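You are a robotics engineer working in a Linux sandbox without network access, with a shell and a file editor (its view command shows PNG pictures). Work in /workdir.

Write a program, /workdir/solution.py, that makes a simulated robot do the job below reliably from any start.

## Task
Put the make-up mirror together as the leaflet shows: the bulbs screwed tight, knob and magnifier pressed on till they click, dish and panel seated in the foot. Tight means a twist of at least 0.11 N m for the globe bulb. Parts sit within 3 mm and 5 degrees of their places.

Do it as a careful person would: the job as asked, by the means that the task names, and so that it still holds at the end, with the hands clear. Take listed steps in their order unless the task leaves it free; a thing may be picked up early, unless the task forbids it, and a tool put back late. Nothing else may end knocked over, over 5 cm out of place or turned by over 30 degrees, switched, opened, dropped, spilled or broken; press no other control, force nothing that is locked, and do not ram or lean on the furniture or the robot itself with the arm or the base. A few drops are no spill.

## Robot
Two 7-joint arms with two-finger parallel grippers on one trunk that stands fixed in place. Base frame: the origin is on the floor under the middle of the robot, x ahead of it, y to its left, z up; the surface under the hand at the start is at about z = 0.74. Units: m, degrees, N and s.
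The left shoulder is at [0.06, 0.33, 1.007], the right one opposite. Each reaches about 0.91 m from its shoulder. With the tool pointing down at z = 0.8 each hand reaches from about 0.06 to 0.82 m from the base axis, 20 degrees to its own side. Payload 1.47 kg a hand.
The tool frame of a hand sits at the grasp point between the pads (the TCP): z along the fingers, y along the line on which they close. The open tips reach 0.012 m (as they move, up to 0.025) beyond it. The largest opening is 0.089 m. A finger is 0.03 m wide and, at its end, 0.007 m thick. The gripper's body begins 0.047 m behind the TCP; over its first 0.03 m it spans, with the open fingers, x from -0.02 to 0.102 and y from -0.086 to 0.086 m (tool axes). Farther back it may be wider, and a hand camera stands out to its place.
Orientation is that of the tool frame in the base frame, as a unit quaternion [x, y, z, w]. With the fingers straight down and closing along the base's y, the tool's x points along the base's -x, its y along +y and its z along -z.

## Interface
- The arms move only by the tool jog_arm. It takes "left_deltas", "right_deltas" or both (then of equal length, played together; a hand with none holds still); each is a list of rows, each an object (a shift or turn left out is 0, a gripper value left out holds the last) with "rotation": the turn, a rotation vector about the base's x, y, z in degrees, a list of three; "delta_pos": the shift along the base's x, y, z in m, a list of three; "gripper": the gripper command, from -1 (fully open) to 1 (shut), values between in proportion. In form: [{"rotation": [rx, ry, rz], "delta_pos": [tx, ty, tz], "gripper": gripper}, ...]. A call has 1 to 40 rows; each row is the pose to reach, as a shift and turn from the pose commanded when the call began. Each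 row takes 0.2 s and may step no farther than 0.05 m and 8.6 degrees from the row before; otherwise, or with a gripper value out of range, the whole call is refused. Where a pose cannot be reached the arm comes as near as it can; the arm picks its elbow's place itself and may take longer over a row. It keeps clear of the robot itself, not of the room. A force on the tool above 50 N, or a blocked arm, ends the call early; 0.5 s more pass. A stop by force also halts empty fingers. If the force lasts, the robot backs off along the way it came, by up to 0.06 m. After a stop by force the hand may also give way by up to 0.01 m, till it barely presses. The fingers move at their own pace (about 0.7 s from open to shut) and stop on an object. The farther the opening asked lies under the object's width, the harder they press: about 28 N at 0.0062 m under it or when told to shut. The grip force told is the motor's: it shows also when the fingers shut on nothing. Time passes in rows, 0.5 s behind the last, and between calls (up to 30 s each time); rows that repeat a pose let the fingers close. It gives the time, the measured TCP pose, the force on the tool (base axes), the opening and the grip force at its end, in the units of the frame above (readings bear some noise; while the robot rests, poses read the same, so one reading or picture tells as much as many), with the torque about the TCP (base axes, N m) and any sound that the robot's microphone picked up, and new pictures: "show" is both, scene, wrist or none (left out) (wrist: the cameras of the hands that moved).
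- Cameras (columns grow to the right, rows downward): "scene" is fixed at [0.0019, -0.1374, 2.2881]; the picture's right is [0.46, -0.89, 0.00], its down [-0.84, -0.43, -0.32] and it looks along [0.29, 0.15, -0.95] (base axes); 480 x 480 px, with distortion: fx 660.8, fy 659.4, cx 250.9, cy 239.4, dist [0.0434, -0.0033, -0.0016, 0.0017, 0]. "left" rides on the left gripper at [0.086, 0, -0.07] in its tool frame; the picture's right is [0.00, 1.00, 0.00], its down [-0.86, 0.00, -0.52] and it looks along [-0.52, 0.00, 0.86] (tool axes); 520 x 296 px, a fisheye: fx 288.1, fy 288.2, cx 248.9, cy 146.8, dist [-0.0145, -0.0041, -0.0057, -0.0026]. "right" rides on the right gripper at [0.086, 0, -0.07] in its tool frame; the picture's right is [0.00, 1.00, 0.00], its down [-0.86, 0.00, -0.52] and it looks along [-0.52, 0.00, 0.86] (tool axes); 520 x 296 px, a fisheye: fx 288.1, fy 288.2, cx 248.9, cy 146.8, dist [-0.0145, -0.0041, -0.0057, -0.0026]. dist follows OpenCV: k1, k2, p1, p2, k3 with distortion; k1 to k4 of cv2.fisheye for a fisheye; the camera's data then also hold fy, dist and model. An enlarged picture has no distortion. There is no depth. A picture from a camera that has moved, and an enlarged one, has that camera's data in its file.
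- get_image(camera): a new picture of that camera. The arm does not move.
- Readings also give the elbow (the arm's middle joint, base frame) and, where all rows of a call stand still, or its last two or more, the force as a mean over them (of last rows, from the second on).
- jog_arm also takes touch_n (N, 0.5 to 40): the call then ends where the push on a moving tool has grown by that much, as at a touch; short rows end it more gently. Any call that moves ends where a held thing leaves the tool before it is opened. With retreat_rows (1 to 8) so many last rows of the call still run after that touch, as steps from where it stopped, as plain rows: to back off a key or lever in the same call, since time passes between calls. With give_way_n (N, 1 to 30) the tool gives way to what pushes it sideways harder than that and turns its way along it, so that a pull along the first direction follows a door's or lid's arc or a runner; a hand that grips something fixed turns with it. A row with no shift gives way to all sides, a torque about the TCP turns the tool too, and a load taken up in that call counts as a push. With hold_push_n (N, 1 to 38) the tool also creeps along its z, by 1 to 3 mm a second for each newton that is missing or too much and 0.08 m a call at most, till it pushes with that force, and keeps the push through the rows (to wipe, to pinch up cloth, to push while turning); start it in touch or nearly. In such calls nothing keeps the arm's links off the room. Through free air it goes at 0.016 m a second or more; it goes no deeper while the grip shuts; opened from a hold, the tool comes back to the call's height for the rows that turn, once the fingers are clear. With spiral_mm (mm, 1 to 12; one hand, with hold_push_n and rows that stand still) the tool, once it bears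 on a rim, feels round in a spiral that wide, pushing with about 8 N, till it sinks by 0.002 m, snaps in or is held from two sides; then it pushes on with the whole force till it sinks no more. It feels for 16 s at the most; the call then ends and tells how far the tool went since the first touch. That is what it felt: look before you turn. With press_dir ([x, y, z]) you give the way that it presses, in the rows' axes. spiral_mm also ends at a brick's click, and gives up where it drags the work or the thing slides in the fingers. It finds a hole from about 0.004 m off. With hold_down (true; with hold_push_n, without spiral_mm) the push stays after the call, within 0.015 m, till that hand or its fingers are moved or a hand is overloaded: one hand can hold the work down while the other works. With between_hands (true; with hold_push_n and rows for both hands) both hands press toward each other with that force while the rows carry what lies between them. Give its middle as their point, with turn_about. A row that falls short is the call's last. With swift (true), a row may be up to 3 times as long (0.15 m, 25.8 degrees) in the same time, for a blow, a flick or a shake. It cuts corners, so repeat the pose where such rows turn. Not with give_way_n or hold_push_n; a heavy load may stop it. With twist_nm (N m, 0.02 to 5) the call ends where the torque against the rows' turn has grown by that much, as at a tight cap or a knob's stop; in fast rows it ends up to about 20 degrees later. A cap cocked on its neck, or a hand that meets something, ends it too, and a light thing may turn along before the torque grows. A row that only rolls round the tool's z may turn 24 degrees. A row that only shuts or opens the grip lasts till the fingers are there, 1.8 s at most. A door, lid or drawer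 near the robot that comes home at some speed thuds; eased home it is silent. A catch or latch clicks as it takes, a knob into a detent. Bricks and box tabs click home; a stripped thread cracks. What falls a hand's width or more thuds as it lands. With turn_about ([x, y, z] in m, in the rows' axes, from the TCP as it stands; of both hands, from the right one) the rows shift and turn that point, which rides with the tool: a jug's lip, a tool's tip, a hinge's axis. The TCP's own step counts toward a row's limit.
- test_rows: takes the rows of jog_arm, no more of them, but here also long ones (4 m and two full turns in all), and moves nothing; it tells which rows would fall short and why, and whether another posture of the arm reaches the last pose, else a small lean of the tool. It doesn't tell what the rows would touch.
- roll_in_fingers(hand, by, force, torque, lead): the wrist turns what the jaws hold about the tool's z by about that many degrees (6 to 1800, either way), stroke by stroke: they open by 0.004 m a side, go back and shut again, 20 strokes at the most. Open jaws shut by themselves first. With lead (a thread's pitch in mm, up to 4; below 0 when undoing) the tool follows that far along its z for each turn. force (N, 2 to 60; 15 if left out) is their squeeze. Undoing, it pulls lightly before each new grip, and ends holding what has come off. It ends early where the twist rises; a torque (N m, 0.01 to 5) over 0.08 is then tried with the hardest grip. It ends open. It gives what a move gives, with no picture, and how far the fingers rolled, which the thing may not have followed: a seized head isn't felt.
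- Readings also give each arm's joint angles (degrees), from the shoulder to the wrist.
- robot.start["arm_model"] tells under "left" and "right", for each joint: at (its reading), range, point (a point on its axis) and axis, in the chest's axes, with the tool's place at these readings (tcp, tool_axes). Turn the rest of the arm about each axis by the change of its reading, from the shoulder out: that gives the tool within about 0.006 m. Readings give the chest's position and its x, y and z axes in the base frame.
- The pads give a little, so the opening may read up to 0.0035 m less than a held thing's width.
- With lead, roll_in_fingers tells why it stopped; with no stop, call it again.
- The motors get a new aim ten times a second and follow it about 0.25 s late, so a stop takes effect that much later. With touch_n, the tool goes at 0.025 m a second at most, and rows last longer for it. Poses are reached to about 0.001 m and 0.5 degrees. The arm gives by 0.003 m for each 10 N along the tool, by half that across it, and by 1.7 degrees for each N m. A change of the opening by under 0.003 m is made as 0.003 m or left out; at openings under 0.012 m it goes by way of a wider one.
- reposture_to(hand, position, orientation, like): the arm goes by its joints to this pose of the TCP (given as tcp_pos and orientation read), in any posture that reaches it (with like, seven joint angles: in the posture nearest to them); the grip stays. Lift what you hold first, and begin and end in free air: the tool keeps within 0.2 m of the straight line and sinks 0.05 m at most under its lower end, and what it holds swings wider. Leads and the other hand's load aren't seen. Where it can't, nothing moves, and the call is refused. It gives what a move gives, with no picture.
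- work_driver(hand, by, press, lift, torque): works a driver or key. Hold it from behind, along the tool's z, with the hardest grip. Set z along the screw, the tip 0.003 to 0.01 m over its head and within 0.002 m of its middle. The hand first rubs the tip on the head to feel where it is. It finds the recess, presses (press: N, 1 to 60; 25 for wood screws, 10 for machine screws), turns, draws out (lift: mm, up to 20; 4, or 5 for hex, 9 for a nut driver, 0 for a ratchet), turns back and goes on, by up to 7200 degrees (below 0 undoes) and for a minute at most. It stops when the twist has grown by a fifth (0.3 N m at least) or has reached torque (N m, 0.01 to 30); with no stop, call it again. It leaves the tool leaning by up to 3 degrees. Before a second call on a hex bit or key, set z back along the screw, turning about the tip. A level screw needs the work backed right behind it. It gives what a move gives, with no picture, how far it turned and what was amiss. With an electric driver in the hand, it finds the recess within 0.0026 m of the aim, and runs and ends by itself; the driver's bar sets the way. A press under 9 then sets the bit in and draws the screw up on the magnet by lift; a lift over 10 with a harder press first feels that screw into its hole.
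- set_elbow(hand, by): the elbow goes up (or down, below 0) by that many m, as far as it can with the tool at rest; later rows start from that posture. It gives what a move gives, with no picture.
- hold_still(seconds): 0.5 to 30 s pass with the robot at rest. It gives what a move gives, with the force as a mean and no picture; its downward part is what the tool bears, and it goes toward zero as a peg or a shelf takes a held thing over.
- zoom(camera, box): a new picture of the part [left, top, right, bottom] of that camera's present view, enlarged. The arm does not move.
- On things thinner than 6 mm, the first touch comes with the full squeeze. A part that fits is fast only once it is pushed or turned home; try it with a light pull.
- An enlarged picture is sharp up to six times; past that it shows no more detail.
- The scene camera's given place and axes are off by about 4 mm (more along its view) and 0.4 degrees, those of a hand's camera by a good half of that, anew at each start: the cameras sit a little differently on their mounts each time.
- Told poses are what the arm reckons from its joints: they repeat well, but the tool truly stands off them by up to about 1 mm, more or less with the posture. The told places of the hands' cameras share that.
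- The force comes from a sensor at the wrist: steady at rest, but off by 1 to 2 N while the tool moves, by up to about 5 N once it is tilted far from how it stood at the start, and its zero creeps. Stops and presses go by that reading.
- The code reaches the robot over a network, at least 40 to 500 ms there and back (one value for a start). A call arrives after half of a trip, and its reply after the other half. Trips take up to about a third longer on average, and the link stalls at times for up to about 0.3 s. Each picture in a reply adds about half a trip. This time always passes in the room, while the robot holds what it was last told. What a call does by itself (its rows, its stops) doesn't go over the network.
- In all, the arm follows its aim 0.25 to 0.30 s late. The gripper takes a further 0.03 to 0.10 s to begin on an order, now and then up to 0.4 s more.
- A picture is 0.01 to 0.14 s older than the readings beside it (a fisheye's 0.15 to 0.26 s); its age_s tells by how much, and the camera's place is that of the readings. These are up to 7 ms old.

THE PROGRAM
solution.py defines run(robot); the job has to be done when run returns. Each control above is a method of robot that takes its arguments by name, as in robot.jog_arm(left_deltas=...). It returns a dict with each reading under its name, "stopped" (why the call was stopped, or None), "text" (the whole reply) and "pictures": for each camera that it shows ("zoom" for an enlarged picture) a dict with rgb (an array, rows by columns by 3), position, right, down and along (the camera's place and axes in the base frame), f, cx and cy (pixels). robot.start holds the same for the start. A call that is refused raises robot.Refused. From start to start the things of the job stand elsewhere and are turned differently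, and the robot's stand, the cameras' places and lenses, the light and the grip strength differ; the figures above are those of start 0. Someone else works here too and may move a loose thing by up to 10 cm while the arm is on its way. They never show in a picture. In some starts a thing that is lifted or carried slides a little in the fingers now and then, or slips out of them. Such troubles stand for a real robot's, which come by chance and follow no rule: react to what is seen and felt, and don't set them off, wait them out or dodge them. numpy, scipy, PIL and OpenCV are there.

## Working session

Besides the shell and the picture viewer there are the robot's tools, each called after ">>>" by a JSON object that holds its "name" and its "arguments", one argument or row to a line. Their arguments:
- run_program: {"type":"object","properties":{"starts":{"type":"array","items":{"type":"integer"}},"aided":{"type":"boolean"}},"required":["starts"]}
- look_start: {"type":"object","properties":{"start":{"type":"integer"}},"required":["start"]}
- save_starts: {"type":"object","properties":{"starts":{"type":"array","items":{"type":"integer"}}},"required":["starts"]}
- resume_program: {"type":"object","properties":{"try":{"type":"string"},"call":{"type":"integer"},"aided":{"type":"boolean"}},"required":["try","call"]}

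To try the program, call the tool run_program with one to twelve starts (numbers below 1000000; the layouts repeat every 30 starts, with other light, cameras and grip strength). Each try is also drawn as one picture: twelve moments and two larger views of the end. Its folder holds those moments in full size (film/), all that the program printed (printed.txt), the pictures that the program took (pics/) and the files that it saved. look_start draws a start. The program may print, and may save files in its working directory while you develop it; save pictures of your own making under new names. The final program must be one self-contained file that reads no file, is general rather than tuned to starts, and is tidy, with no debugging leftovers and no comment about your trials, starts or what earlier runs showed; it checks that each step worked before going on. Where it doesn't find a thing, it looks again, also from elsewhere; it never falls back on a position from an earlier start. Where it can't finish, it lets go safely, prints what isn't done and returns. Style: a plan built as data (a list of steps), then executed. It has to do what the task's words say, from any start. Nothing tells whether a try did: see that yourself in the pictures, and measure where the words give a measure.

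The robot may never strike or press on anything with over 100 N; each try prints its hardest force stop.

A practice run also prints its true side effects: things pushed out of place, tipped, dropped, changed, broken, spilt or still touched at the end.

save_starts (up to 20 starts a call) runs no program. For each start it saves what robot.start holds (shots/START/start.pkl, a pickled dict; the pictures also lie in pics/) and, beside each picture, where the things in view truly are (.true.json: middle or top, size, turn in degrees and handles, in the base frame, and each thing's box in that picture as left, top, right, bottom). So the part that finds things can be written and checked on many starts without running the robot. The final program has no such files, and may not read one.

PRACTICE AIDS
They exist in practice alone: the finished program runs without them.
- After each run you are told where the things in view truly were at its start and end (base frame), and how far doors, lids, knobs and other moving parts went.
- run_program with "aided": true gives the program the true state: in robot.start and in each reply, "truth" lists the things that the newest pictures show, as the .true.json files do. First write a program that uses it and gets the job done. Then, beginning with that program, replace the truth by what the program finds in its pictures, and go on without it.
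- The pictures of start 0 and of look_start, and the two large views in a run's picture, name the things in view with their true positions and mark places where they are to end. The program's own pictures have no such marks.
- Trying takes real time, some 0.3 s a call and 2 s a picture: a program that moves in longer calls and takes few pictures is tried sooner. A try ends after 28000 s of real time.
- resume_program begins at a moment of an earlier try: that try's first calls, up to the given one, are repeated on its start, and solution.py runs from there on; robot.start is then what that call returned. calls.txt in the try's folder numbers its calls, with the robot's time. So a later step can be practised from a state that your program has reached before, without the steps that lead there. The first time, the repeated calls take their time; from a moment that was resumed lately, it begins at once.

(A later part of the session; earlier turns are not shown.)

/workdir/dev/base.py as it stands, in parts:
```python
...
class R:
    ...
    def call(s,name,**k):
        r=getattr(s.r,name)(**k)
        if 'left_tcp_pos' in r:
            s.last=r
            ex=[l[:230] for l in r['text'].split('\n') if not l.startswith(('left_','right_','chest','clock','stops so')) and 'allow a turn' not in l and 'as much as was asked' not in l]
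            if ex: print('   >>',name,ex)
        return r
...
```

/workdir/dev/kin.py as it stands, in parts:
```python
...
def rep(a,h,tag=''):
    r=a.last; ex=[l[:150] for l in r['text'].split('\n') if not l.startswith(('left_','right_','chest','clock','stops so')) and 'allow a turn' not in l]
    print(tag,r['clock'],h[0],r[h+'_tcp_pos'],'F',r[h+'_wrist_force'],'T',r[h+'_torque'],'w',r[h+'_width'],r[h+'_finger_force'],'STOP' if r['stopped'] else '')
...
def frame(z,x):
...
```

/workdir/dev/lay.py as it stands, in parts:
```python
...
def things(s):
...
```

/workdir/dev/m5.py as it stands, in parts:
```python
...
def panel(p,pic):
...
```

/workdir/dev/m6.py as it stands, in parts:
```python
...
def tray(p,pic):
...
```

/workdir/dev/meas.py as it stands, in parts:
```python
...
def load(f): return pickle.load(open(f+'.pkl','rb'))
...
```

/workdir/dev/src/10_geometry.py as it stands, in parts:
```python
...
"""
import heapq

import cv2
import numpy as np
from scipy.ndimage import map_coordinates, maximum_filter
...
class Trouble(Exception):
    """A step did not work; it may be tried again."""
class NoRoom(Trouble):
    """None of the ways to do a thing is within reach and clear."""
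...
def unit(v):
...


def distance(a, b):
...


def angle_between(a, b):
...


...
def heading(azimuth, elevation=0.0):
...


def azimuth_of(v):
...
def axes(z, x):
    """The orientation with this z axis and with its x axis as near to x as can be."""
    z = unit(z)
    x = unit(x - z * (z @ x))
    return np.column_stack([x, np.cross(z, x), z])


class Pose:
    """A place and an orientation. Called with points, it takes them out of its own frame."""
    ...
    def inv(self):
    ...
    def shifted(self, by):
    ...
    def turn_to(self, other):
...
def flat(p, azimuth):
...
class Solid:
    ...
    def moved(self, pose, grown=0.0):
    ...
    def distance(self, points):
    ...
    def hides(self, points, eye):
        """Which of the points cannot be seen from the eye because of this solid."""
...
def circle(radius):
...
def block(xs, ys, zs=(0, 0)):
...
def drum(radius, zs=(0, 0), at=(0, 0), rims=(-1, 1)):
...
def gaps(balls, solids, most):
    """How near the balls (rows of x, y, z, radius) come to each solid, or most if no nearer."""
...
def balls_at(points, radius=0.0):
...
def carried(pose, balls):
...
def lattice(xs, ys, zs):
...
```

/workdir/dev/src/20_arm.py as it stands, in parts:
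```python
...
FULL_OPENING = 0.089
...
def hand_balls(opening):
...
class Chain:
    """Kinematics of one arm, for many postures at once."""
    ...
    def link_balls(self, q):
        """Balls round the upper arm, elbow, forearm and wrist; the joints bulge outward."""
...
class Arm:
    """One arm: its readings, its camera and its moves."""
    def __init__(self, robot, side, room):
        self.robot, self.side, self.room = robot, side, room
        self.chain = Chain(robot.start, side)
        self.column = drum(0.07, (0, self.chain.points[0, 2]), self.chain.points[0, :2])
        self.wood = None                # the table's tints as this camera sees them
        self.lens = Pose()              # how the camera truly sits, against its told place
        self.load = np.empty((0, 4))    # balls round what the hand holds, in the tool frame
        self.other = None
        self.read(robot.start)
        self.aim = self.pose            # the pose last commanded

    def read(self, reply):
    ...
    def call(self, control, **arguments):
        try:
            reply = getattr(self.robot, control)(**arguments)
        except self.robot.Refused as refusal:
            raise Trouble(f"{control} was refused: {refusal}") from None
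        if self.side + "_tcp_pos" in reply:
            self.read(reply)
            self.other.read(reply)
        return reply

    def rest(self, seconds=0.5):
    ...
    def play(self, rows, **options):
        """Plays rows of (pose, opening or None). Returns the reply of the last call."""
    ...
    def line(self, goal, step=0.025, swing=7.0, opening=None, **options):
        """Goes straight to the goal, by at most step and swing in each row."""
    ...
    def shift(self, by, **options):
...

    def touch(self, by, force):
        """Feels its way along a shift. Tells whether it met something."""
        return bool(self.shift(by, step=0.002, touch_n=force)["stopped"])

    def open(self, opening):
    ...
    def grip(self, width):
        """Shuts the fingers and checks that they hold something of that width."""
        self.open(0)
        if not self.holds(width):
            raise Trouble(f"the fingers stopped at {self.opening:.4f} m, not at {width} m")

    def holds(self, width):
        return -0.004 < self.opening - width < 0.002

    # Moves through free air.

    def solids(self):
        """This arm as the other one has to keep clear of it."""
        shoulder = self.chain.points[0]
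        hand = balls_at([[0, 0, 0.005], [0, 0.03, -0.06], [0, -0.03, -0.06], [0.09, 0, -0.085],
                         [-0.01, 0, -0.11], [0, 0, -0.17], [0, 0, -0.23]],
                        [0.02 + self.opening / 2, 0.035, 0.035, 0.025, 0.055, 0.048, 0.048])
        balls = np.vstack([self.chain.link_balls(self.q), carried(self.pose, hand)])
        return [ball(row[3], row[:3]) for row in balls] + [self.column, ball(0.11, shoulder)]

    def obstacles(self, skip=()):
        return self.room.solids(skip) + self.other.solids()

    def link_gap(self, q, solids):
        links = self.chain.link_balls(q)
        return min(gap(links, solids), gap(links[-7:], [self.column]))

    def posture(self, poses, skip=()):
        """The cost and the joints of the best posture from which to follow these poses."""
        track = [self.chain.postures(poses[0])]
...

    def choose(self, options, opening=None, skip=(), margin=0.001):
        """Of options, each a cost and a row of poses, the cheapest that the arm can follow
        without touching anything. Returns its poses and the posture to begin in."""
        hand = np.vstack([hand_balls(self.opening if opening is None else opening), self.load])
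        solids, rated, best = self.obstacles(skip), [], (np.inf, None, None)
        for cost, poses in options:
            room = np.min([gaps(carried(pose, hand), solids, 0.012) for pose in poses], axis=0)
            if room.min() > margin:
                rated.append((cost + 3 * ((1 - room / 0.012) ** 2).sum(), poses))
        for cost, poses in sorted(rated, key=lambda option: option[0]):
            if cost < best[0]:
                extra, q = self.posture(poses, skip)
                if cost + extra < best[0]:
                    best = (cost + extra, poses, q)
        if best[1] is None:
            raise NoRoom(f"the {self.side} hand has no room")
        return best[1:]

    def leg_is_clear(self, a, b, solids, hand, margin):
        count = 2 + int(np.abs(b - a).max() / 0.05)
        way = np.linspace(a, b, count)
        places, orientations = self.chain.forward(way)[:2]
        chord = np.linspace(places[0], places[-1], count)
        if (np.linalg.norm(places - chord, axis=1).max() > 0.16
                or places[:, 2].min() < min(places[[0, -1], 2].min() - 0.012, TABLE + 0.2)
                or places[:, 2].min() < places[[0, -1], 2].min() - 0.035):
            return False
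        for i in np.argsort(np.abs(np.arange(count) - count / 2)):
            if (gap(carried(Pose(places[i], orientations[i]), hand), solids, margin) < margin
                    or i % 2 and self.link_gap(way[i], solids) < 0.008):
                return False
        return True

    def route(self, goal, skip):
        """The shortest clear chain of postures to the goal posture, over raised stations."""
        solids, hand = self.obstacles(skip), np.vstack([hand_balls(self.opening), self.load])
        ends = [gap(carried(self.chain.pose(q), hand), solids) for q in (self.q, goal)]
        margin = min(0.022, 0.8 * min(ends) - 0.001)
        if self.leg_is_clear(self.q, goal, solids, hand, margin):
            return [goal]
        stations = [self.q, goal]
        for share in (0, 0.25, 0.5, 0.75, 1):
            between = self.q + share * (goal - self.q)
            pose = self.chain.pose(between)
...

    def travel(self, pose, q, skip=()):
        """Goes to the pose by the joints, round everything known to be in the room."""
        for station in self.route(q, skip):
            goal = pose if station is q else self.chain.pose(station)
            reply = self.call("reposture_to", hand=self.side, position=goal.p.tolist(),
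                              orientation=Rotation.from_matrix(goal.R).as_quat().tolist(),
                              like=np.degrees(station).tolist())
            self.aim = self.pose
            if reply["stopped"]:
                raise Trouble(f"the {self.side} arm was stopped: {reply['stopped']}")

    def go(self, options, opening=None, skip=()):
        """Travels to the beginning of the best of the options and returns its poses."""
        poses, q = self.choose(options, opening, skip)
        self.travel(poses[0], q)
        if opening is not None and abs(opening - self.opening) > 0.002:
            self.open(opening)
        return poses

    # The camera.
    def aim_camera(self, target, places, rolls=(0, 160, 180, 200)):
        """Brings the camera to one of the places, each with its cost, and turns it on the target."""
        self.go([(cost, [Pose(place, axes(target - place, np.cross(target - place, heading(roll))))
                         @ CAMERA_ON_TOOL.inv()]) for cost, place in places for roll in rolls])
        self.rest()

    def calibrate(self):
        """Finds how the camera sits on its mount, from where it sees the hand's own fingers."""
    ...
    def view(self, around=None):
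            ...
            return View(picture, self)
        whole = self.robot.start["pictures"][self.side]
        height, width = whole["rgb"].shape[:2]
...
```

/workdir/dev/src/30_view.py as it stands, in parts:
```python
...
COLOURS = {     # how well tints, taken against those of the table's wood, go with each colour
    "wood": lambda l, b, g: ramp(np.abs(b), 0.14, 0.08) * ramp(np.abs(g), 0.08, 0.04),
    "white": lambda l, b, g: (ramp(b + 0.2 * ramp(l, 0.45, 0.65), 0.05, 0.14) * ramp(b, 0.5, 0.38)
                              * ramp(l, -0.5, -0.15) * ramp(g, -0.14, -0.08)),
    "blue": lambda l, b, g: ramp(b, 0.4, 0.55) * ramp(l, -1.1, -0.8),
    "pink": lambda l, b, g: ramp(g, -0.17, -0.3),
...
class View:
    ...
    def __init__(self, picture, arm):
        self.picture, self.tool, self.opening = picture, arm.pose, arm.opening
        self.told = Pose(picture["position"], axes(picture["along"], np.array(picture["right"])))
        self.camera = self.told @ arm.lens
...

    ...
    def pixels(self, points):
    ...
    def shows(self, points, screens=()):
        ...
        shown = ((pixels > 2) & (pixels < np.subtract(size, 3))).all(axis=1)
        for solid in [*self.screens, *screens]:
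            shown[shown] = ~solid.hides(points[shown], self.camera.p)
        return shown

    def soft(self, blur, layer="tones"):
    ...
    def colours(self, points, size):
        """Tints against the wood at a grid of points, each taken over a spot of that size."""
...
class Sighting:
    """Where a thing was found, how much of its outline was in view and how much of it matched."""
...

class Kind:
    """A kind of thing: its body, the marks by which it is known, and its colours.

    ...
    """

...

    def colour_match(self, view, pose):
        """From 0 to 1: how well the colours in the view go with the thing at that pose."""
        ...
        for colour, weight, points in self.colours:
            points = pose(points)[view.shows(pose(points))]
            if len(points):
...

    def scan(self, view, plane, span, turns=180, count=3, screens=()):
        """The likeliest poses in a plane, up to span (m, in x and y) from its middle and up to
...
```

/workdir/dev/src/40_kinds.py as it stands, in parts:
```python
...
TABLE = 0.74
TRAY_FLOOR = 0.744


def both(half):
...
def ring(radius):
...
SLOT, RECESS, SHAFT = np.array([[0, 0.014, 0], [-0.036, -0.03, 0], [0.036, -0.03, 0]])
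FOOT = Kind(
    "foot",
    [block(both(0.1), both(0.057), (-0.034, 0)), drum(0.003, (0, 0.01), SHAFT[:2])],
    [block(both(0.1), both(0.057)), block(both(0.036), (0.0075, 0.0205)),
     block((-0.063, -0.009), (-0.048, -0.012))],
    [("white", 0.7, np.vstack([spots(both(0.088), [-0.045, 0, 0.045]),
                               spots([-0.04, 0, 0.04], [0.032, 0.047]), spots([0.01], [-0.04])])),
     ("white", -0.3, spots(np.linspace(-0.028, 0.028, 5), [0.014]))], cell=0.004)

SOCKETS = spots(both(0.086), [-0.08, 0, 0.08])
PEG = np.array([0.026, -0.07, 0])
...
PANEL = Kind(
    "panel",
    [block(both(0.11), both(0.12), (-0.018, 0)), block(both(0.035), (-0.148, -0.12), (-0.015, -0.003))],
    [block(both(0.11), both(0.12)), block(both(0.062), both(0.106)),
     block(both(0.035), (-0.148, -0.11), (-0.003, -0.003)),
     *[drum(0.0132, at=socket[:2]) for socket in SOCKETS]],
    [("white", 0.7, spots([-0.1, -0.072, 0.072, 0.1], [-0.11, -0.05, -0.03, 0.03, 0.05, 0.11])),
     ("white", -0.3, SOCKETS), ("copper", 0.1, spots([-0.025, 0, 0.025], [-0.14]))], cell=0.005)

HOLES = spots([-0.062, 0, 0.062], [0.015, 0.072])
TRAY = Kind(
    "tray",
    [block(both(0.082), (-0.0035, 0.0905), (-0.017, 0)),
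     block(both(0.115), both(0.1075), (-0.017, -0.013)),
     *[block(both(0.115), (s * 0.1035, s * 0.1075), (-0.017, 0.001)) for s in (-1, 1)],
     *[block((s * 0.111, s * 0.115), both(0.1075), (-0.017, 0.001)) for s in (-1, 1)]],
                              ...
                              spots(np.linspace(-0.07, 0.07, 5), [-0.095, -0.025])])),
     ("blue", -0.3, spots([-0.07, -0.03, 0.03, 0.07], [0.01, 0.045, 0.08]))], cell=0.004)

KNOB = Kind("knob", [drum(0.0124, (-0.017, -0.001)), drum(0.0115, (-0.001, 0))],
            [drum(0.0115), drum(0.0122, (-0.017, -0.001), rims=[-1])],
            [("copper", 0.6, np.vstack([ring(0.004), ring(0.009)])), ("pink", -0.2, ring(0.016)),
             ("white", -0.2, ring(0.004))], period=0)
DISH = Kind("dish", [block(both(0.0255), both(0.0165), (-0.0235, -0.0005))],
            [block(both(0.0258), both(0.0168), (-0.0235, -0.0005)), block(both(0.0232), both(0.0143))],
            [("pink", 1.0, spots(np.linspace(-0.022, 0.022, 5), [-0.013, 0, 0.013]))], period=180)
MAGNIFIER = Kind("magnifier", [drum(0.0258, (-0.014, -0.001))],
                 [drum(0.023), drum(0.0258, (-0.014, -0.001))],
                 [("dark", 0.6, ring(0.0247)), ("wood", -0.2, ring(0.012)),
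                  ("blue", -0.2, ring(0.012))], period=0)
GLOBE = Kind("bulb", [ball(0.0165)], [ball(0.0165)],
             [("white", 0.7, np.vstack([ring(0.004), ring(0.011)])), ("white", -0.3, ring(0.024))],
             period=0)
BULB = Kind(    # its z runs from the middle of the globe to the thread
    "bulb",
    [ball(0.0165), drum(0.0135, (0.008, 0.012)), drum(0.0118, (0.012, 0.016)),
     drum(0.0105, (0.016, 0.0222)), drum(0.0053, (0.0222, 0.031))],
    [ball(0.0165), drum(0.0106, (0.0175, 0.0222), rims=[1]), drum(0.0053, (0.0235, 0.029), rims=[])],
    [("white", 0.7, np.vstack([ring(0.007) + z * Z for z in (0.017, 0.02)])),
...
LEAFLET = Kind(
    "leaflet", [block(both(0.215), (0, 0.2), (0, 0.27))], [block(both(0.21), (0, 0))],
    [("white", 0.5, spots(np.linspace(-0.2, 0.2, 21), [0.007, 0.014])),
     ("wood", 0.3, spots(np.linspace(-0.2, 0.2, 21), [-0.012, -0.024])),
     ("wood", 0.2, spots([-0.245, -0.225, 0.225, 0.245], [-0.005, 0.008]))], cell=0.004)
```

View /workdir/dev/m.png

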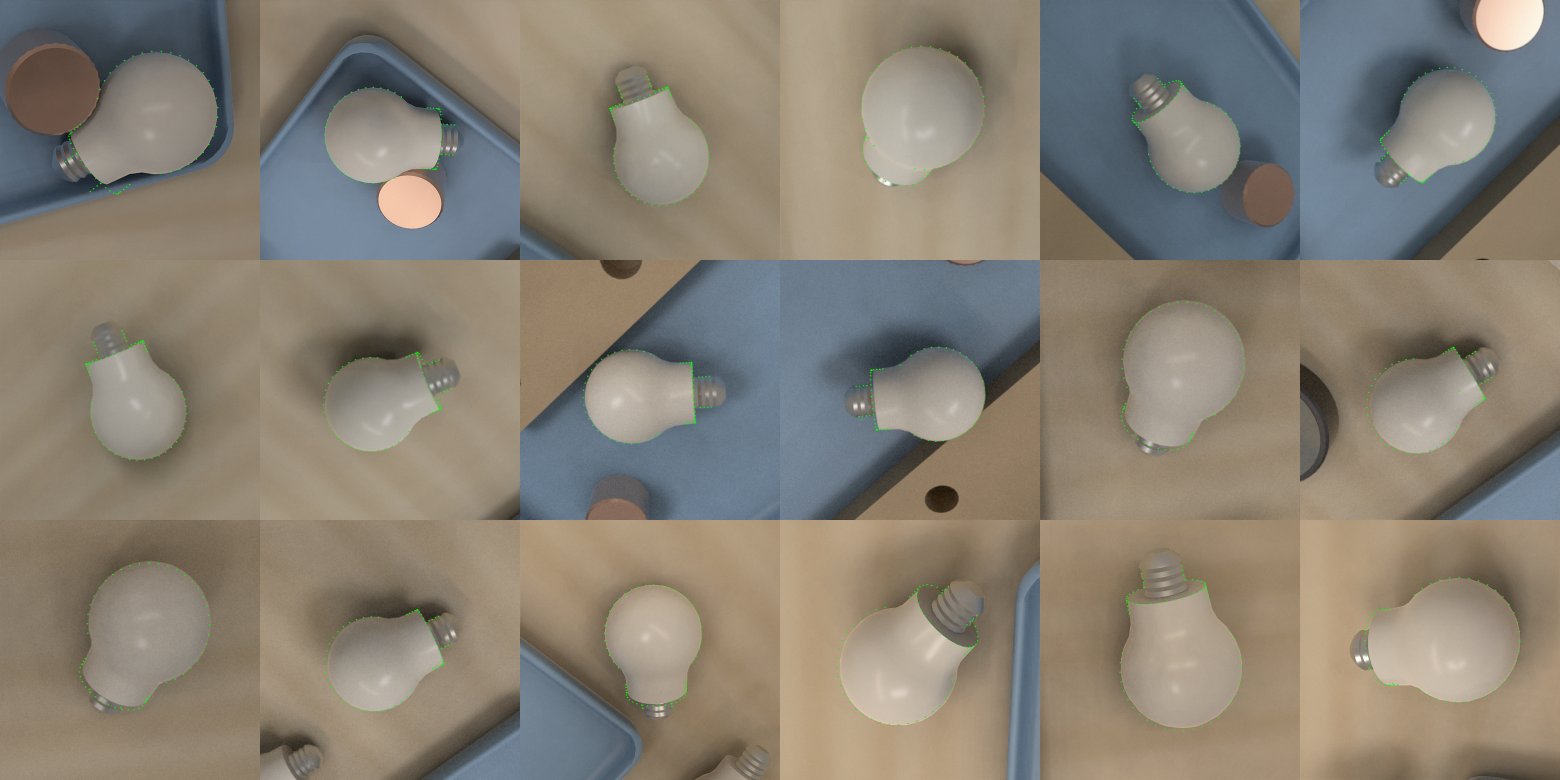

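```bash
cd /workdir/dev; python3 - <<'E'
p='src/30_view.py'; s=open(p).read()
a=s.index('class Kind:'); b=s.index('    def colour_match')
s=s[:a]+'''@dataclass(eq=False)
class Kind:
    """A kind of thing. Its frame lies in the face that is looked at, with z out of it."""
    name: str
    body: list              # the solids that it fills
    marks: list             # the solids whose edges show in a picture
    colours: list           # rows of a colour, a weight (below 0: ruled out) and points in the face
    height: float = 0.0     # of its frame above what it lies on
    period: float = 360     # the turn after which it looks the same; 0 if it is round
    cell: float = 0.0015    # the grid on which it is searched
    least: tuple = (0.55, 0.85)     # how well outline and colours have to match

    def outline(self, view, pose):
        eye = pose.inv()(view.camera.p)
        return *map(np.vstack, zip(*[mark.outline(eye) for mark in self.marks])), self.body

    def balls(self):
        """Points and balls that stand for its body when it is carried."""
        return np.vstack([balls_at(solid.pose.p, solid.half[0]) if solid.rounded == 3
                          else balls_at(solid.outline(1e3 * Z)[0][::2]) for solid in self.body])

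'''+s[b:]
s=s.replace('''    def colour_match(self, view, pose):''','''    def colour_match(self, view, pose, screens=()):''').replace("points = pose(points)[view.shows(pose(points))]","points = pose(points)[view.shows(pose(points), screens)]")
s=s.replace('''        for solid in [*self.screens, *screens]:
            shown[shown] = ~solid.hides(points[shown], self.camera.p)
        return shown
''','''        rays = unit(points - self.camera.p)
        for solid in [*self.screens, *screens]:
            toward = solid.pose.p - self.camera.p
            behind = shown & ((rays @ toward) ** 2 > toward @ toward - solid.half @ solid.half)
            if behind.any():
                shown[behind] = ~solid.hides(points[behind], self.camera.p)
        return shown
''')
open(p,'w').write(s)
p='src/10_geometry.py'; s=open(p).read()
s=s.replace("import heapq\n","import heapq\nfrom dataclasses import dataclass\nfrom itertools import product\n")
open(p,'w').write(s)

p='src/40_kinds.py'; s=open(p).read()
s=s.replace("TRAY_FLOOR = 0.744\n","")
s=s.replace("[0.014]))], cell=0.004)","[0.014]))],\n    height=0.034, cell=0.004, least=(0.75, 0.8))")
s=s.replace("[-0.14]))], cell=0.005)","[-0.14]))],\n    height=0.048, cell=0.005, least=(0.72, 0.75))\nFOAM = Kind(\"foam\", [block(both(0.07), both(0.09), (-0.048, -0.018))], [], [])")
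s=s.replace("[0.01, 0.045, 0.08]))], cell=0.004)","[0.01, 0.045, 0.08]))],\n    height=0.017, cell=0.004, least=(0.5, 0.8))")
s=s.replace('''("white", -0.2, ring(0.004))], period=0)''','''("white", -0.2, ring(0.004))], height=0.017, period=0)''')
s=s.replace("[-0.013, 0, 0.013]))], period=180)","[-0.013, 0, 0.013]))],\n            height=0.024, period=180)")
s=s.replace('''("blue", -0.2, ring(0.012))], period=0)''','''("blue", -0.2, ring(0.012))], height=0.014, period=0, least=(0.6, 0.68))''')
s=s.replace('''ring(0.024))],
             period=0)''','''ring(0.024))],
             height=0.0165, period=0, least=(0.5, 0.91))''')
s=s.replace("drum(0.0106, (0.0175, 0.0222), rims=[1]), drum(0.0053, (0.0235, 0.029), rims=[])","drum(0.0103, (0.0175, 0.0222), rims=[1]), drum(0.005, (0.0235, 0.029), rims=[])")
s=s.replace("[-0.005, 0.008]))], cell=0.004)","[-0.005, 0.008]))], cell=0.004, least=(0.6, 0.85))")
open(p,'w').write(s)

p='src/20_arm.py'; s=open(p).read()
s=s.replace('''        self.load = np.empty((0, 4))    # balls round what the hand holds, in the tool frame
        self.other = None
''','''        self.held = None                # the thing that it carries
        self.width = 0.0                # how wide that is between the pads
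        self.way_out = None             # the free pose from which it went in among things
        self.snaps = 0                  # how many catches it has heard
        self.other = None
''')
s=s.replace('''            self.other.read(reply)
''','''            self.other.read(reply)
        self.snaps += "snap" in reply["text"].partition("heard:")[2]
''')
s=s.replace('''    def touch(self, by, force):
        """Feels its way along a shift. Tells whether it met something."""
        return bool(self.shift(by, step=0.002, touch_n=force)["stopped"])
''','''    def touch(self, by, force, step=0.002):
        """Feels its way along a shift. Tells whether it met something."""
        return bool(self.shift(by, step=step, touch_n=force)["stopped"])

    def push(self, force, rows=8, **options):
        """Presses with that force, along the tool unless the options give another way."""
        self.play([(self.aim, None)] * rows, hold_push_n=force, **options)
        self.aim = self.pose
''')
s=s.replace('''        self.open(0)
        if not self.holds(width):
            raise Trouble(f"the fingers stopped at {self.opening:.4f} m, not at {width} m")

    def holds(self, width):
        return -0.004 < self.opening - width < 0.002
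''','''        self.open(0)
        self.width = width
        if not self.holds():
            raise Trouble(f"the fingers stopped at {self.opening:.4f} m, not at {width} m")

    def holds(self):
        return -0.004 < self.opening - self.width < 0.002

    def take_over(self, thing):
        """Notes that the thing is in the fingers, which have drawn it to their middle."""
        self.held = thing
        thing.put(thing.pose, self)

    def release(self, carrier=None, by=0.009):
        """Opens a little and leaves what it held to stand, or to go with the carrier."""
        if self.held:
            self.held.put(self.held.pose, carrier)
        self.held, self.aim = None, self.pose
        self.open(min(self.width + by, FULL_OPENING))

    def withdraw(self):
        """Goes back to the free pose from which it came."""
        self.aim = self.pose
        if self.way_out:
            self.line(self.way_out, step=0.015)
        self.way_out = None
''')
s=s.replace('''        return self.room.solids(skip) + self.other.solids()
''','''        return self.room.solids([*skip, self.held]) + self.other.solids()

    def balls(self, opening=None, loaded=True):
        """The hand and what it holds, in the tool frame."""
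        hand = hand_balls(self.opening if opening is None else opening)
        if not (self.held and loaded):
            return hand
        return np.vstack([hand, carried(self.held.local, self.held.kind.balls())])
''')
a=s.index('    def choose('); b=s.index('    def leg_is_clear')
s=s[:a]+'''    def rate(self, options, opening=None, skip=()):
        """Of options, each a cost and a row of poses, the cheapest that the arm can follow
        without touching anything; what it holds has to be clear only at the first pose.
        Returns the whole cost, the poses and the posture to begin in."""
        hands = self.balls(opening), self.balls(opening, loaded=False)
        solids, rated, best = self.obstacles(skip), [], (np.inf, None, None)
        for cost, poses in options:
            room = np.full(len(solids), 0.012)
            for i in reversed(range(len(poses))):
                room = np.minimum(room, gaps(carried(poses[i], hands[i > 0]), solids, 0.012))
                if room.min() < 0.001:
                    break
            else:
                rated.append((cost + 3 * ((1 - room / 0.012) ** 2).sum(), poses))
        for cost, poses in sorted(rated, key=lambda option: option[0]):
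            if cost + 0.5 < best[0]:
                extra, q = self.posture(poses, skip)
                if cost + extra < best[0]:
                    best = (cost + extra, poses, q)
        return best

'''+s[b:]
s=s.replace("solids, hand = self.obstacles(skip), np.vstack([hand_balls(self.opening), self.load])","solids, hand = self.obstacles(), self.balls()")
s=s.replace("def route(self, goal, skip):","def route(self, goal):").replace("def travel(self, pose, q, skip=()):","def travel(self, pose, q):").replace("self.route(q, skip):","self.route(q):")
s=s.replace('''round everything known to be in the room."""
''','''round everything known to be in the room."""
        self.way_out = None
''')
s=s.replace('''        poses, q = self.choose(options, opening, skip)
        self.travel(poses[0], q)
        if opening is not None and abs(opening - self.opening) > 0.002:
            self.open(opening)
        return poses
''','''        _, poses, q = self.rate(options, opening, skip)
        if poses is None:
            raise NoRoom(f"the {self.side} hand has no room")
        if opening is not None and opening < self.opening - 0.002:
            self.open(opening)
        self.travel(poses[0], q)
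        if opening is not None and opening > self.opening + 0.002:
            self.open(opening)
        self.way_out = poses[0]
        self.rest()
        return poses

    def park(self):
        """Goes up and aside, out of the way of the work and of the other arm."""
        y = {"left": 0.5, "right": -0.25}[self.side]
        self.go([(0, [Pose([0.33, y, 1.08], axes(-Z, heading(azimuth)))])
                 for azimuth in range(0, 360, 45)])
''')
s=s.replace('''for cost, place in places for roll in rolls])
        self.rest()
''','''for cost, place in places for roll in rolls])
''')
open(p,'w').write(s)
E
cat > src/50_room.py <<'E'
# ------------------------------------------------------------------------------- the room

ON_SHAFT = Pose(SHAFT + 0.019 * Z)                      # seats in the foot's frame
IN_RECESS = Pose(RECESS + 0.018 * Z)
IN_SLOT = Pose([0, 0.005, 0.122], axes(-Y, X))
ON_PEG = Pose(PEG + 0.014 * Z)                          # in the panel's frame
THREAD_DOWN = axes(-Z, X)
STANDING = 0.0225                                       # of a globe's middle above the holder


class Thing:
    """A thing in the room. Where a hand or another thing carries it, it goes along with that."""

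    def __init__(self, kind):
        self.kind, self.name = kind, kind.name
        self.carrier = self.local = None
        self.lost = True
        self.home = False       # whether it is fast in its place on the mirror
        self.turned = 0.0       # how far a bulb has been screwed in
        self.way_back = []      # the rows that put it back where it was taken from

    @property
    def pose(self):
        return self.local if self.carrier is None else self.carrier.pose @ self.local

    def put(self, pose, carrier=None):
        self.local = pose if carrier is None else carrier.pose.inv() @ pose
        self.carrier, self.lost = carrier, False

    def lose(self):
        self.put(self.pose)
        self.lost = True

    def solids(self, grown=0.0):
        return [] if self.lost else [solid.moved(self.pose, grown) for solid in self.kind.body]

    def corners(self, margin=0.012):
        """The corners of a box round it, for framing a picture."""
        points = self.pose(self.kind.balls()[:, :3])
        margin += 0.015 * (self.kind is BULB)
        return lattice(*zip(points.min(axis=0) - margin, points.max(axis=0) + margin))


class Room:
    """What is known of the table and the things on it, and how to find them in pictures."""

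    def __init__(self):
        self.things = [*map(Thing, [TRAY, PANEL, FOOT, LEAFLET, *[BULB] * 6, KNOB, DISH, MAGNIFIER])]
        self.tray, self.panel, self.foot, self.leaflet, *self.bulbs = self.things[:-3]
        self.knob, self.dish, self.magnifier = self.things[-3:]
        self.foam = Thing(FOAM)
        self.wall = -0.5        # the y of the wall on the right

    def missing(self):
        return [thing for thing in self.things if thing.lost]

    def bodies(self, skip=(), grown=0.0):
        return [solid for thing in (*self.things, self.foam) if thing not in skip
                for solid in thing.solids(grown)]

    def solids(self, skip=()):
        """All that an arm has to keep clear of, with allowance for what is not found yet."""
        back = 0.75 if self.tray.lost else self.tray.pose.p[0] + 0.36
        top = TABLE + 0.058 * any(thing.local is None for thing in self.things)
        fixed = [block((0.2, 1.5), (-1, 1.2), (0, top)), block((back, 2), (-1, 1.2), (0, 2)),
                 block((-0.5, 1.5), (-1.5, self.wall), (0, 2))]
        if self.leaflet.lost:
            fixed.append(block((back - 0.16, 2), (-0.25, 0.45), (0, 1.01)))
        return fixed + self.bodies(skip)

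    def floor_at(self, point):
        """The height of what a small thing would lie on there."""
        column = lattice([point[0]], [point[1]], np.arange(TABLE + 0.0475, TABLE, -0.001))
        solids = [solid for thing in (self.tray, self.foam, self.foot) for solid in thing.solids()]
        return max([z + 0.0005 for solid in solids for z in column[solid.distance(column) < 0, 2]],
                   default=TABLE)

    def holes(self):
        """Where the middles of the globes are when bulbs stand in the holder."""
        return self.tray.pose(HOLES + STANDING * Z)

    def stands(self, bulb):
        return np.linalg.norm(self.holes() - bulb.pose.p, axis=1).min() < 0.007

    def set_down(self, kind, pose, view):
        """Slides a guess along the line of sight till it rests on what is under it."""
        ray = pose.p - view.camera.p

        def at(height):
            return pose.shifted(ray * (height - pose.p[2]) / ray[2])

        if kind is GLOBE:
            standing = at(self.holes()[0, 2])
            if np.linalg.norm(self.holes() - standing.p, axis=1).min() < 0.007:
                return standing
        small = kind.cell < 0.002
        return at((self.floor_at(at(TABLE + 0.004 + kind.height).p) if small else TABLE) + kind.height)

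    def identify(self, thing, view, around, span, screens):
        """The pose of a thing that lies within span of a place in the view, or None."""
        kind = GLOBE if thing.kind is BULB else thing.kind
        facing, turns = (-90, 40) if kind is LEAFLET else (0, 30 if kind is TRAY else 180)
        slack = [0.005, 0.005, 0, 0, 0, 5 if kind.period else 0]
        good = []
        for guess in kind.scan(view, flat(around, facing), span, turns, 4, screens):
            found = fit(kind.outline, self.set_down(kind, guess, view), [view], slack, 0.003, screens)
            if (found.seen > 0.55 and found.match > kind.least[0]
                    and kind.colour_match(view, found.pose, screens) > kind.least[1]):
                good.append(found)
        if not good:
            return None
        pose = max(good, key=lambda found: found.evidence).pose
        return Pose(pose.p, THREAD_DOWN) if kind is GLOBE else pose

    def orient(self, bulb, views, screens):
        """Finds which way the thread of a lying bulb points."""
        slack = [0.003, 0.003, 0.008 if len(views) > 1 else 0, 0, 0, 0]
        middle = fit(GLOBE.outline, Pose(bulb.pose.p), views, slack, 0.003, screens).pose.p
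        guesses = [Pose(middle, axes(heading(azimuth, rise), heading(azimuth + 90)))
                   for rise, azimuth in product((0, -19, -50, -85), range(0, 360, 12))
                   if middle[2] + 0.0325 * heading(0, rise)[2] > self.floor_at(middle) - 0.003]
        guesses.sort(key=lambda pose: -sum(BULB.colour_match(view, pose) for view in views))
        slack = [0.002, 0.002, 0.002, 12, 12, 0]
        found = max((fit(BULB.outline, guess, views, slack, 0.002, screens) for guess in guesses[:8]),
                    key=lambda found: found.evidence, default=Sighting(bulb.pose))
        bulb.put(Pose(middle, found.pose.R))
        return found.match

    def find_wall(self, view):
        """The table ends at the wall on the right: sees how far its wood goes."""
        xs, ys = self.tray.pose.p[0] + np.linspace(-0.1, 0.1, 21), np.arange(-0.44, -0.7, -0.005)
        grid = lattice(xs, ys, [TABLE])
        wood = COLOURS["wood"](*view.colours(grid.reshape(len(xs), len(ys), 3), 0.003))
        wood = (wood * view.shows(grid).reshape(wood.shape)).mean(axis=0) > 0.4
        self.wall = min(self.wall, ys[np.argmin(wood)] + 0.012)

E
cat > src/60_looking.py <<'E'
# -------------------------------------------------------------------------------- looking

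VIEWPOINTS = [      # the hand, where its camera goes and what it looks at
    ("left", (0.33, 0.36), (0.44, 0.36)), ("right", (0.33, -0.2), (0.45, -0.2)),
    ("left", (0.38, 0.24), (0.64, 0.14)), ("right", (0.48, -0.2), (0.58, -0.22)),
    ("right", (0.36, 0.04), (0.48, 0.08)), ("right", (0.25, -0.26), (0.3, -0.3)),
    ("left", (0.45, 0.4), (0.58, 0.36)), ("right", (0.5, -0.05), (0.7, 0.0)),
    ("right", (0.45, -0.3), (0.62, -0.38)), ("right", (0.27, 0.0), (0.3, 0.08))]
EYE_LEVEL = 1.16


class Job:
    """The two arms, the room and how far the work has come."""

    def __init__(self, robot):
        self.room = Room()
        self.left, self.right = (Arm(robot, side, self.room) for side in ("left", "right"))
        self.left.other, self.right.other = self.right, self.left
        self.work_place = None      # where the foot is to stand
        self.steadied = False       # whether the left hand holds the mirror by its top
        self.in_socket = {}         # the bulb that each socket has taken
        reach = self.right.chain.link_balls(self.right.q)
        self.room.wall = min(self.room.wall, (reach[:, 1] - reach[:, 3]).min() - 0.012)

    def screens(self, arm, thing):
        """What may stand between this arm's camera and the thing."""
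        carried_along = [other for other in self.room.things if other.carrier is thing]
        lying = [thing, self.room.foam] + [self.room.tray] * (thing.kind is not KNOB)
        return (self.room.bodies(lying + carried_along, 0.002) + arm.other.solids()
                + [solid for other in carried_along for solid in other.solids(0.001)])

    def look(self, arm, thing, earlier=()):
        """Finds a lying thing again in an enlarged picture of where it should be."""
        view, screens = arm.view(thing.corners()), self.screens(arm, thing)
        pose = self.room.identify(thing, view, thing.pose.p, 0.012, screens)
        if pose is None:
            thing.lose()
            raise Trouble(f"the {thing.name} is not where it was")
        if thing.kind.period:
            turns = np.arange(0, 360, thing.kind.period)
            pose = min((pose @ flat((0, 0, 0), by) for by in turns),
                       key=lambda option: angle_between(option.x, thing.pose.x))
        thing.put(pose)
        if thing.kind is BULB and not self.room.stands(thing):
            self.room.orient(thing, [*earlier, view], screens)
        return view

    def measure(self, arm, thing, views, slack, least=0.6):
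        """Corrects the pose of a thing that is held or mounted, from pictures."""
        found = fit(thing.kind.outline, thing.pose, views, slack, max(slack[:3]),
                    self.screens(arm, thing))
        if found.match < least:
            raise Trouble(f"the {thing.name} is not seen clearly")
        thing.put(found.pose, thing.carrier)

    def check_hand(self, arm):
        """Makes sure that the hand still holds its thing, and sees how that sits in it."""
        thing = arm.held
        if not arm.holds():
            raise Trouble(f"the {thing.name} has left the fingers")
        view = arm.view(thing.corners())
        self.measure(arm, thing, [view], [0.004, 0.004, 0.004, 5, 5, 2 * bool(thing.kind.period)], 0.45)


def search(job):
    """Looks from one place after another till nothing is missing."""
    room = job.room
    near = [("left" if thing is room.panel else "right", thing.pose.p[:2] - [0.1, 0], thing.pose.p[:2])
            for thing in room.missing() if thing.local]
    for side, place, target in near + VIEWPOINTS:
        arm = getattr(job, side)
        if not room.missing() or side == "left" and (job.steadied or arm.held):
            continue
        if abs(place[1] - arm.other.pose.p[1]) < 0.36 and not (job.steadied or arm.other.held):
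            arm.other.park()
        try:
            arm.aim_camera(np.array([*target, TABLE]),
                           [(30 * np.hypot(x, y), np.array([place[0] + x, place[1] + y, EYE_LEVEL]))
                            for x, y in ((0, 0), (-0.08, 0), (0, -0.1), (0, 0.1), (-0.1, -0.15))])
        except NoRoom:
            continue
        if arm.wood is None:
            arm.calibrate()
            arm.wood = arm.view().wood
        take_stock(job, arm, arm.view(), target)
    if room.missing():
        raise Trouble("not found: " + ", ".join(thing.name for thing in room.missing()))


def take_stock(job, arm, view, target):
    """Finds as many of the missing things as show in a picture."""
    room, absent = job.room, set()
    for thing in room.missing():
        small = thing.kind.cell < 0.002
        if thing.kind in absent or small and (room.tray.lost or arm is job.left):
            continue
        around = [*target, TABLE + thing.kind.height + 0.012 * (thing.kind is BULB)]
        span = (0.42, 0.3) if thing is room.leaflet else (0.25, 0.32)
        pose = room.identify(thing, view, around, span, job.screens(arm, thing))
        if pose is None:
            absent.add(thing.kind)
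            continue
        thing.put(pose)
        if small and not (thing.kind is BULB and room.stands(thing)):
            try:
                job.look(arm, thing)
            except Trouble:
                absent.add(thing.kind)
    if room.foam.lost and not room.panel.lost:
        room.foam.put(room.panel.pose)
    if arm is job.right and not room.tray.lost:
        room.find_wall(view)

E
cat > dev.py <<'E'


# ======== development harness (not part of the final program)
import pickle as _pk, sys as _sys, types as _ty, time as _tm, os as _os, traceback as _tb
_LOG = open('log.txt', 'w', buffering=1)
_N = [0, 0.0]
def _log(*a): _LOG.write(' '.join(map(str, a)) + '\n')
def _f(v, k=4): return '[' + ' '.join(f'{x:.{k}f}' for x in np.ravel(v)) + ']'
_call0 = Arm.call
def _call(self, control, **k):
    try: r = _call0(self, control, **k)
    except Trouble as e:
        _log('   REFUSED', e); raise
    _N[0] += 1; _N[1] = r.get('clock', _N[1])
    if control in ('jog_arm', 'reposture_to'):
        ex = [l[:200] for l in r['text'].split('\n') if l and not l.startswith(('left_', 'right_', 'chest', 'clock', 'stops so')) and 'allow a turn' not in l and 'as much as was asked' not in l]
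        o = {a: (round(b, 3) if isinstance(b, float) else b) for a, b in k.items() if a not in ('hand', 'position', 'orientation', 'like', 'left_deltas', 'right_deltas', 'press_dir')}
        _log(f'   .{_N[0]} {_N[1]:.0f}s {self.side[0]} {control[:3]}', _f(self.pose.p), f'w{self.opening:.4f} F', _f(self.force, 1), f'Tz{self.torque @ self.pose.z:.2f}', _f(np.degrees(self.q), 0) if control[0] == 'r' else f'j7 {np.degrees(self.q[6]):.0f}', o or '', *ex)
    return r
Arm.call = _call
def _overlay(name, views, thing):
    for i, v in enumerate(views):
        im = (255 * (v.rgb[..., ::-1] / 255) ** .7).astype(np.uint8).copy()
        P, T, body = thing.kind.outline(v, thing.pose); P = thing.pose(P); P = P[v.shows(P, [b.moved(thing.pose) for b in body])]
        for p in v.pixels(P): cv2.circle(im, (int(p[0] * 16), int(p[1] * 16)), 14, (0, 255, 0), -1, cv2.LINE_AA, 4)
        cv2.imwrite(f'v{_N[0]:04d}_{name}_{thing.name}{i}.jpg', im)
_fit0 = fit; _last = []
def fit(outline, guess, views, *a, **k):
    f = _fit0(outline, guess, views, *a, **k); _last.append((f, views)); del _last[:-20]; return f
def _wrap(name):
    f0 = getattr(Job, name)
    def f(self, arm, thing, *a, **k):
        before = thing.pose; del _last[:]; ok = 'FAIL'
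        try:
            r = f0(self, arm, thing, *a, **k); ok = ''; return r
        finally:
            d = (arm.pose.R.T if thing.carrier is arm else np.eye(3))
            _log(f'  {name} {ok} #{_N[0]} {thing.name}', _f(thing.pose.p), 'd', _f(1000 * d @ (thing.pose.p - before.p), 1), 'rot', _f(d @ before.turn_to(thing.pose), 1) if thing.kind.period else _f(thing.pose.z, 2), 'm', _f([x[0].match for x in _last[:3]], 2), 'seen', _f([x[0].seen for x in _last[:1]], 2))
            if _last: _overlay(name + ok, _last[-1][1], thing)
    setattr(Job, name, f)
_wrap('look'); _wrap('measure')
_stock0 = take_stock
def take_stock(job, arm, view, target):
    t = _tm.time(); m = job.room.missing(); _stock0(job, arm, view, target)
    _log(f'  stock {_tm.time() - t:.0f}s wall {job.room.wall:.3f}', *[f'{x.name} {_f(x.pose.p, 3)} {azimuth_of(x.pose.z if x.kind is BULB else x.pose.x):.0f}' for x in m if not x.lost])
def print(*a): _log('!!', *a); _sys.stdout.write(' '.join(map(str, a)) + '\n')
_KINDS = {n: v for n, v in globals().items() if isinstance(v, Kind)}
def _io(robot, name, job=None):
    m = _ty.ModuleType(Job.__module__); m.__dict__.update(globals()); keep = _sys.modules.get(Job.__module__); _sys.modules[Job.__module__] = m
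    class P(_pk.Pickler):
        def persistent_id(s, o): return 'robot' if o is robot else next((n for n, v in _KINDS.items() if v is o), None) if isinstance(o, Kind) else None
    class U(_pk.Unpickler):
        def persistent_load(s, i): return robot if i == 'robot' else _KINDS[i]
        def find_class(s, mod, n): return globals()[n] if n in globals() and isinstance(globals()[n], type) and not mod.startswith(('numpy', 'scipy')) else super().find_class(mod, n)
    try:
        if job is None: return U(open(name, 'rb')).load()
        P(open(name, 'wb')).dump(job)
    finally:
        if keep: _sys.modules[Job.__module__] = keep
RESUME = None; STOP = 99
_run0, _attempt0, _Job0 = run, attempt, Job
def attempt(job, step):
    i = PLAN.index(step)
    if RESUME and i < RESUME[1] or i > STOP: return True
    _io(job.right.robot, f'state{i}.pkl', (job, _N[0]))
    _log(f'== step {i} {step.name} at call {_N[0]} {_N[1]:.0f}s real {_tm.time() - _T0:.0f}')
    return _attempt0(job, step)
def run(robot):
    global _T0
    _T0 = _tm.time()
    if RESUME:
        job, _N[0] = _io(robot, f'/workdir/runs/{RESUME[0]}/state{RESUME[1]}.pkl')
        def init(self, robot):
            self.__dict__.update(job.__dict__)
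            for a in (self.left, self.right): a.read(robot.start)
        Job.__init__ = init
    try: _run0(robot)
    except Exception: _log(_tb.format_exc()); raise
    _log(f'== end {_N[0]} calls {_N[1]:.0f}s real {_tm.time() - _T0:.0f}')
E
python3 - <<'E'
p='/workdir/dev/src/20_arm.py'; s=open(p).read()
s=s.replace('''        self.chain = Chain(robot.start, side)
''','''        self.chain = Chain(robot.start, side)
        self.first_picture = robot.start["pictures"][side]
''').replace('''whole = self.robot.start["pictures"][self.side]''','whole = self.first_picture')
open(p,'w').write(s)
E
```

```text
(no output)
```

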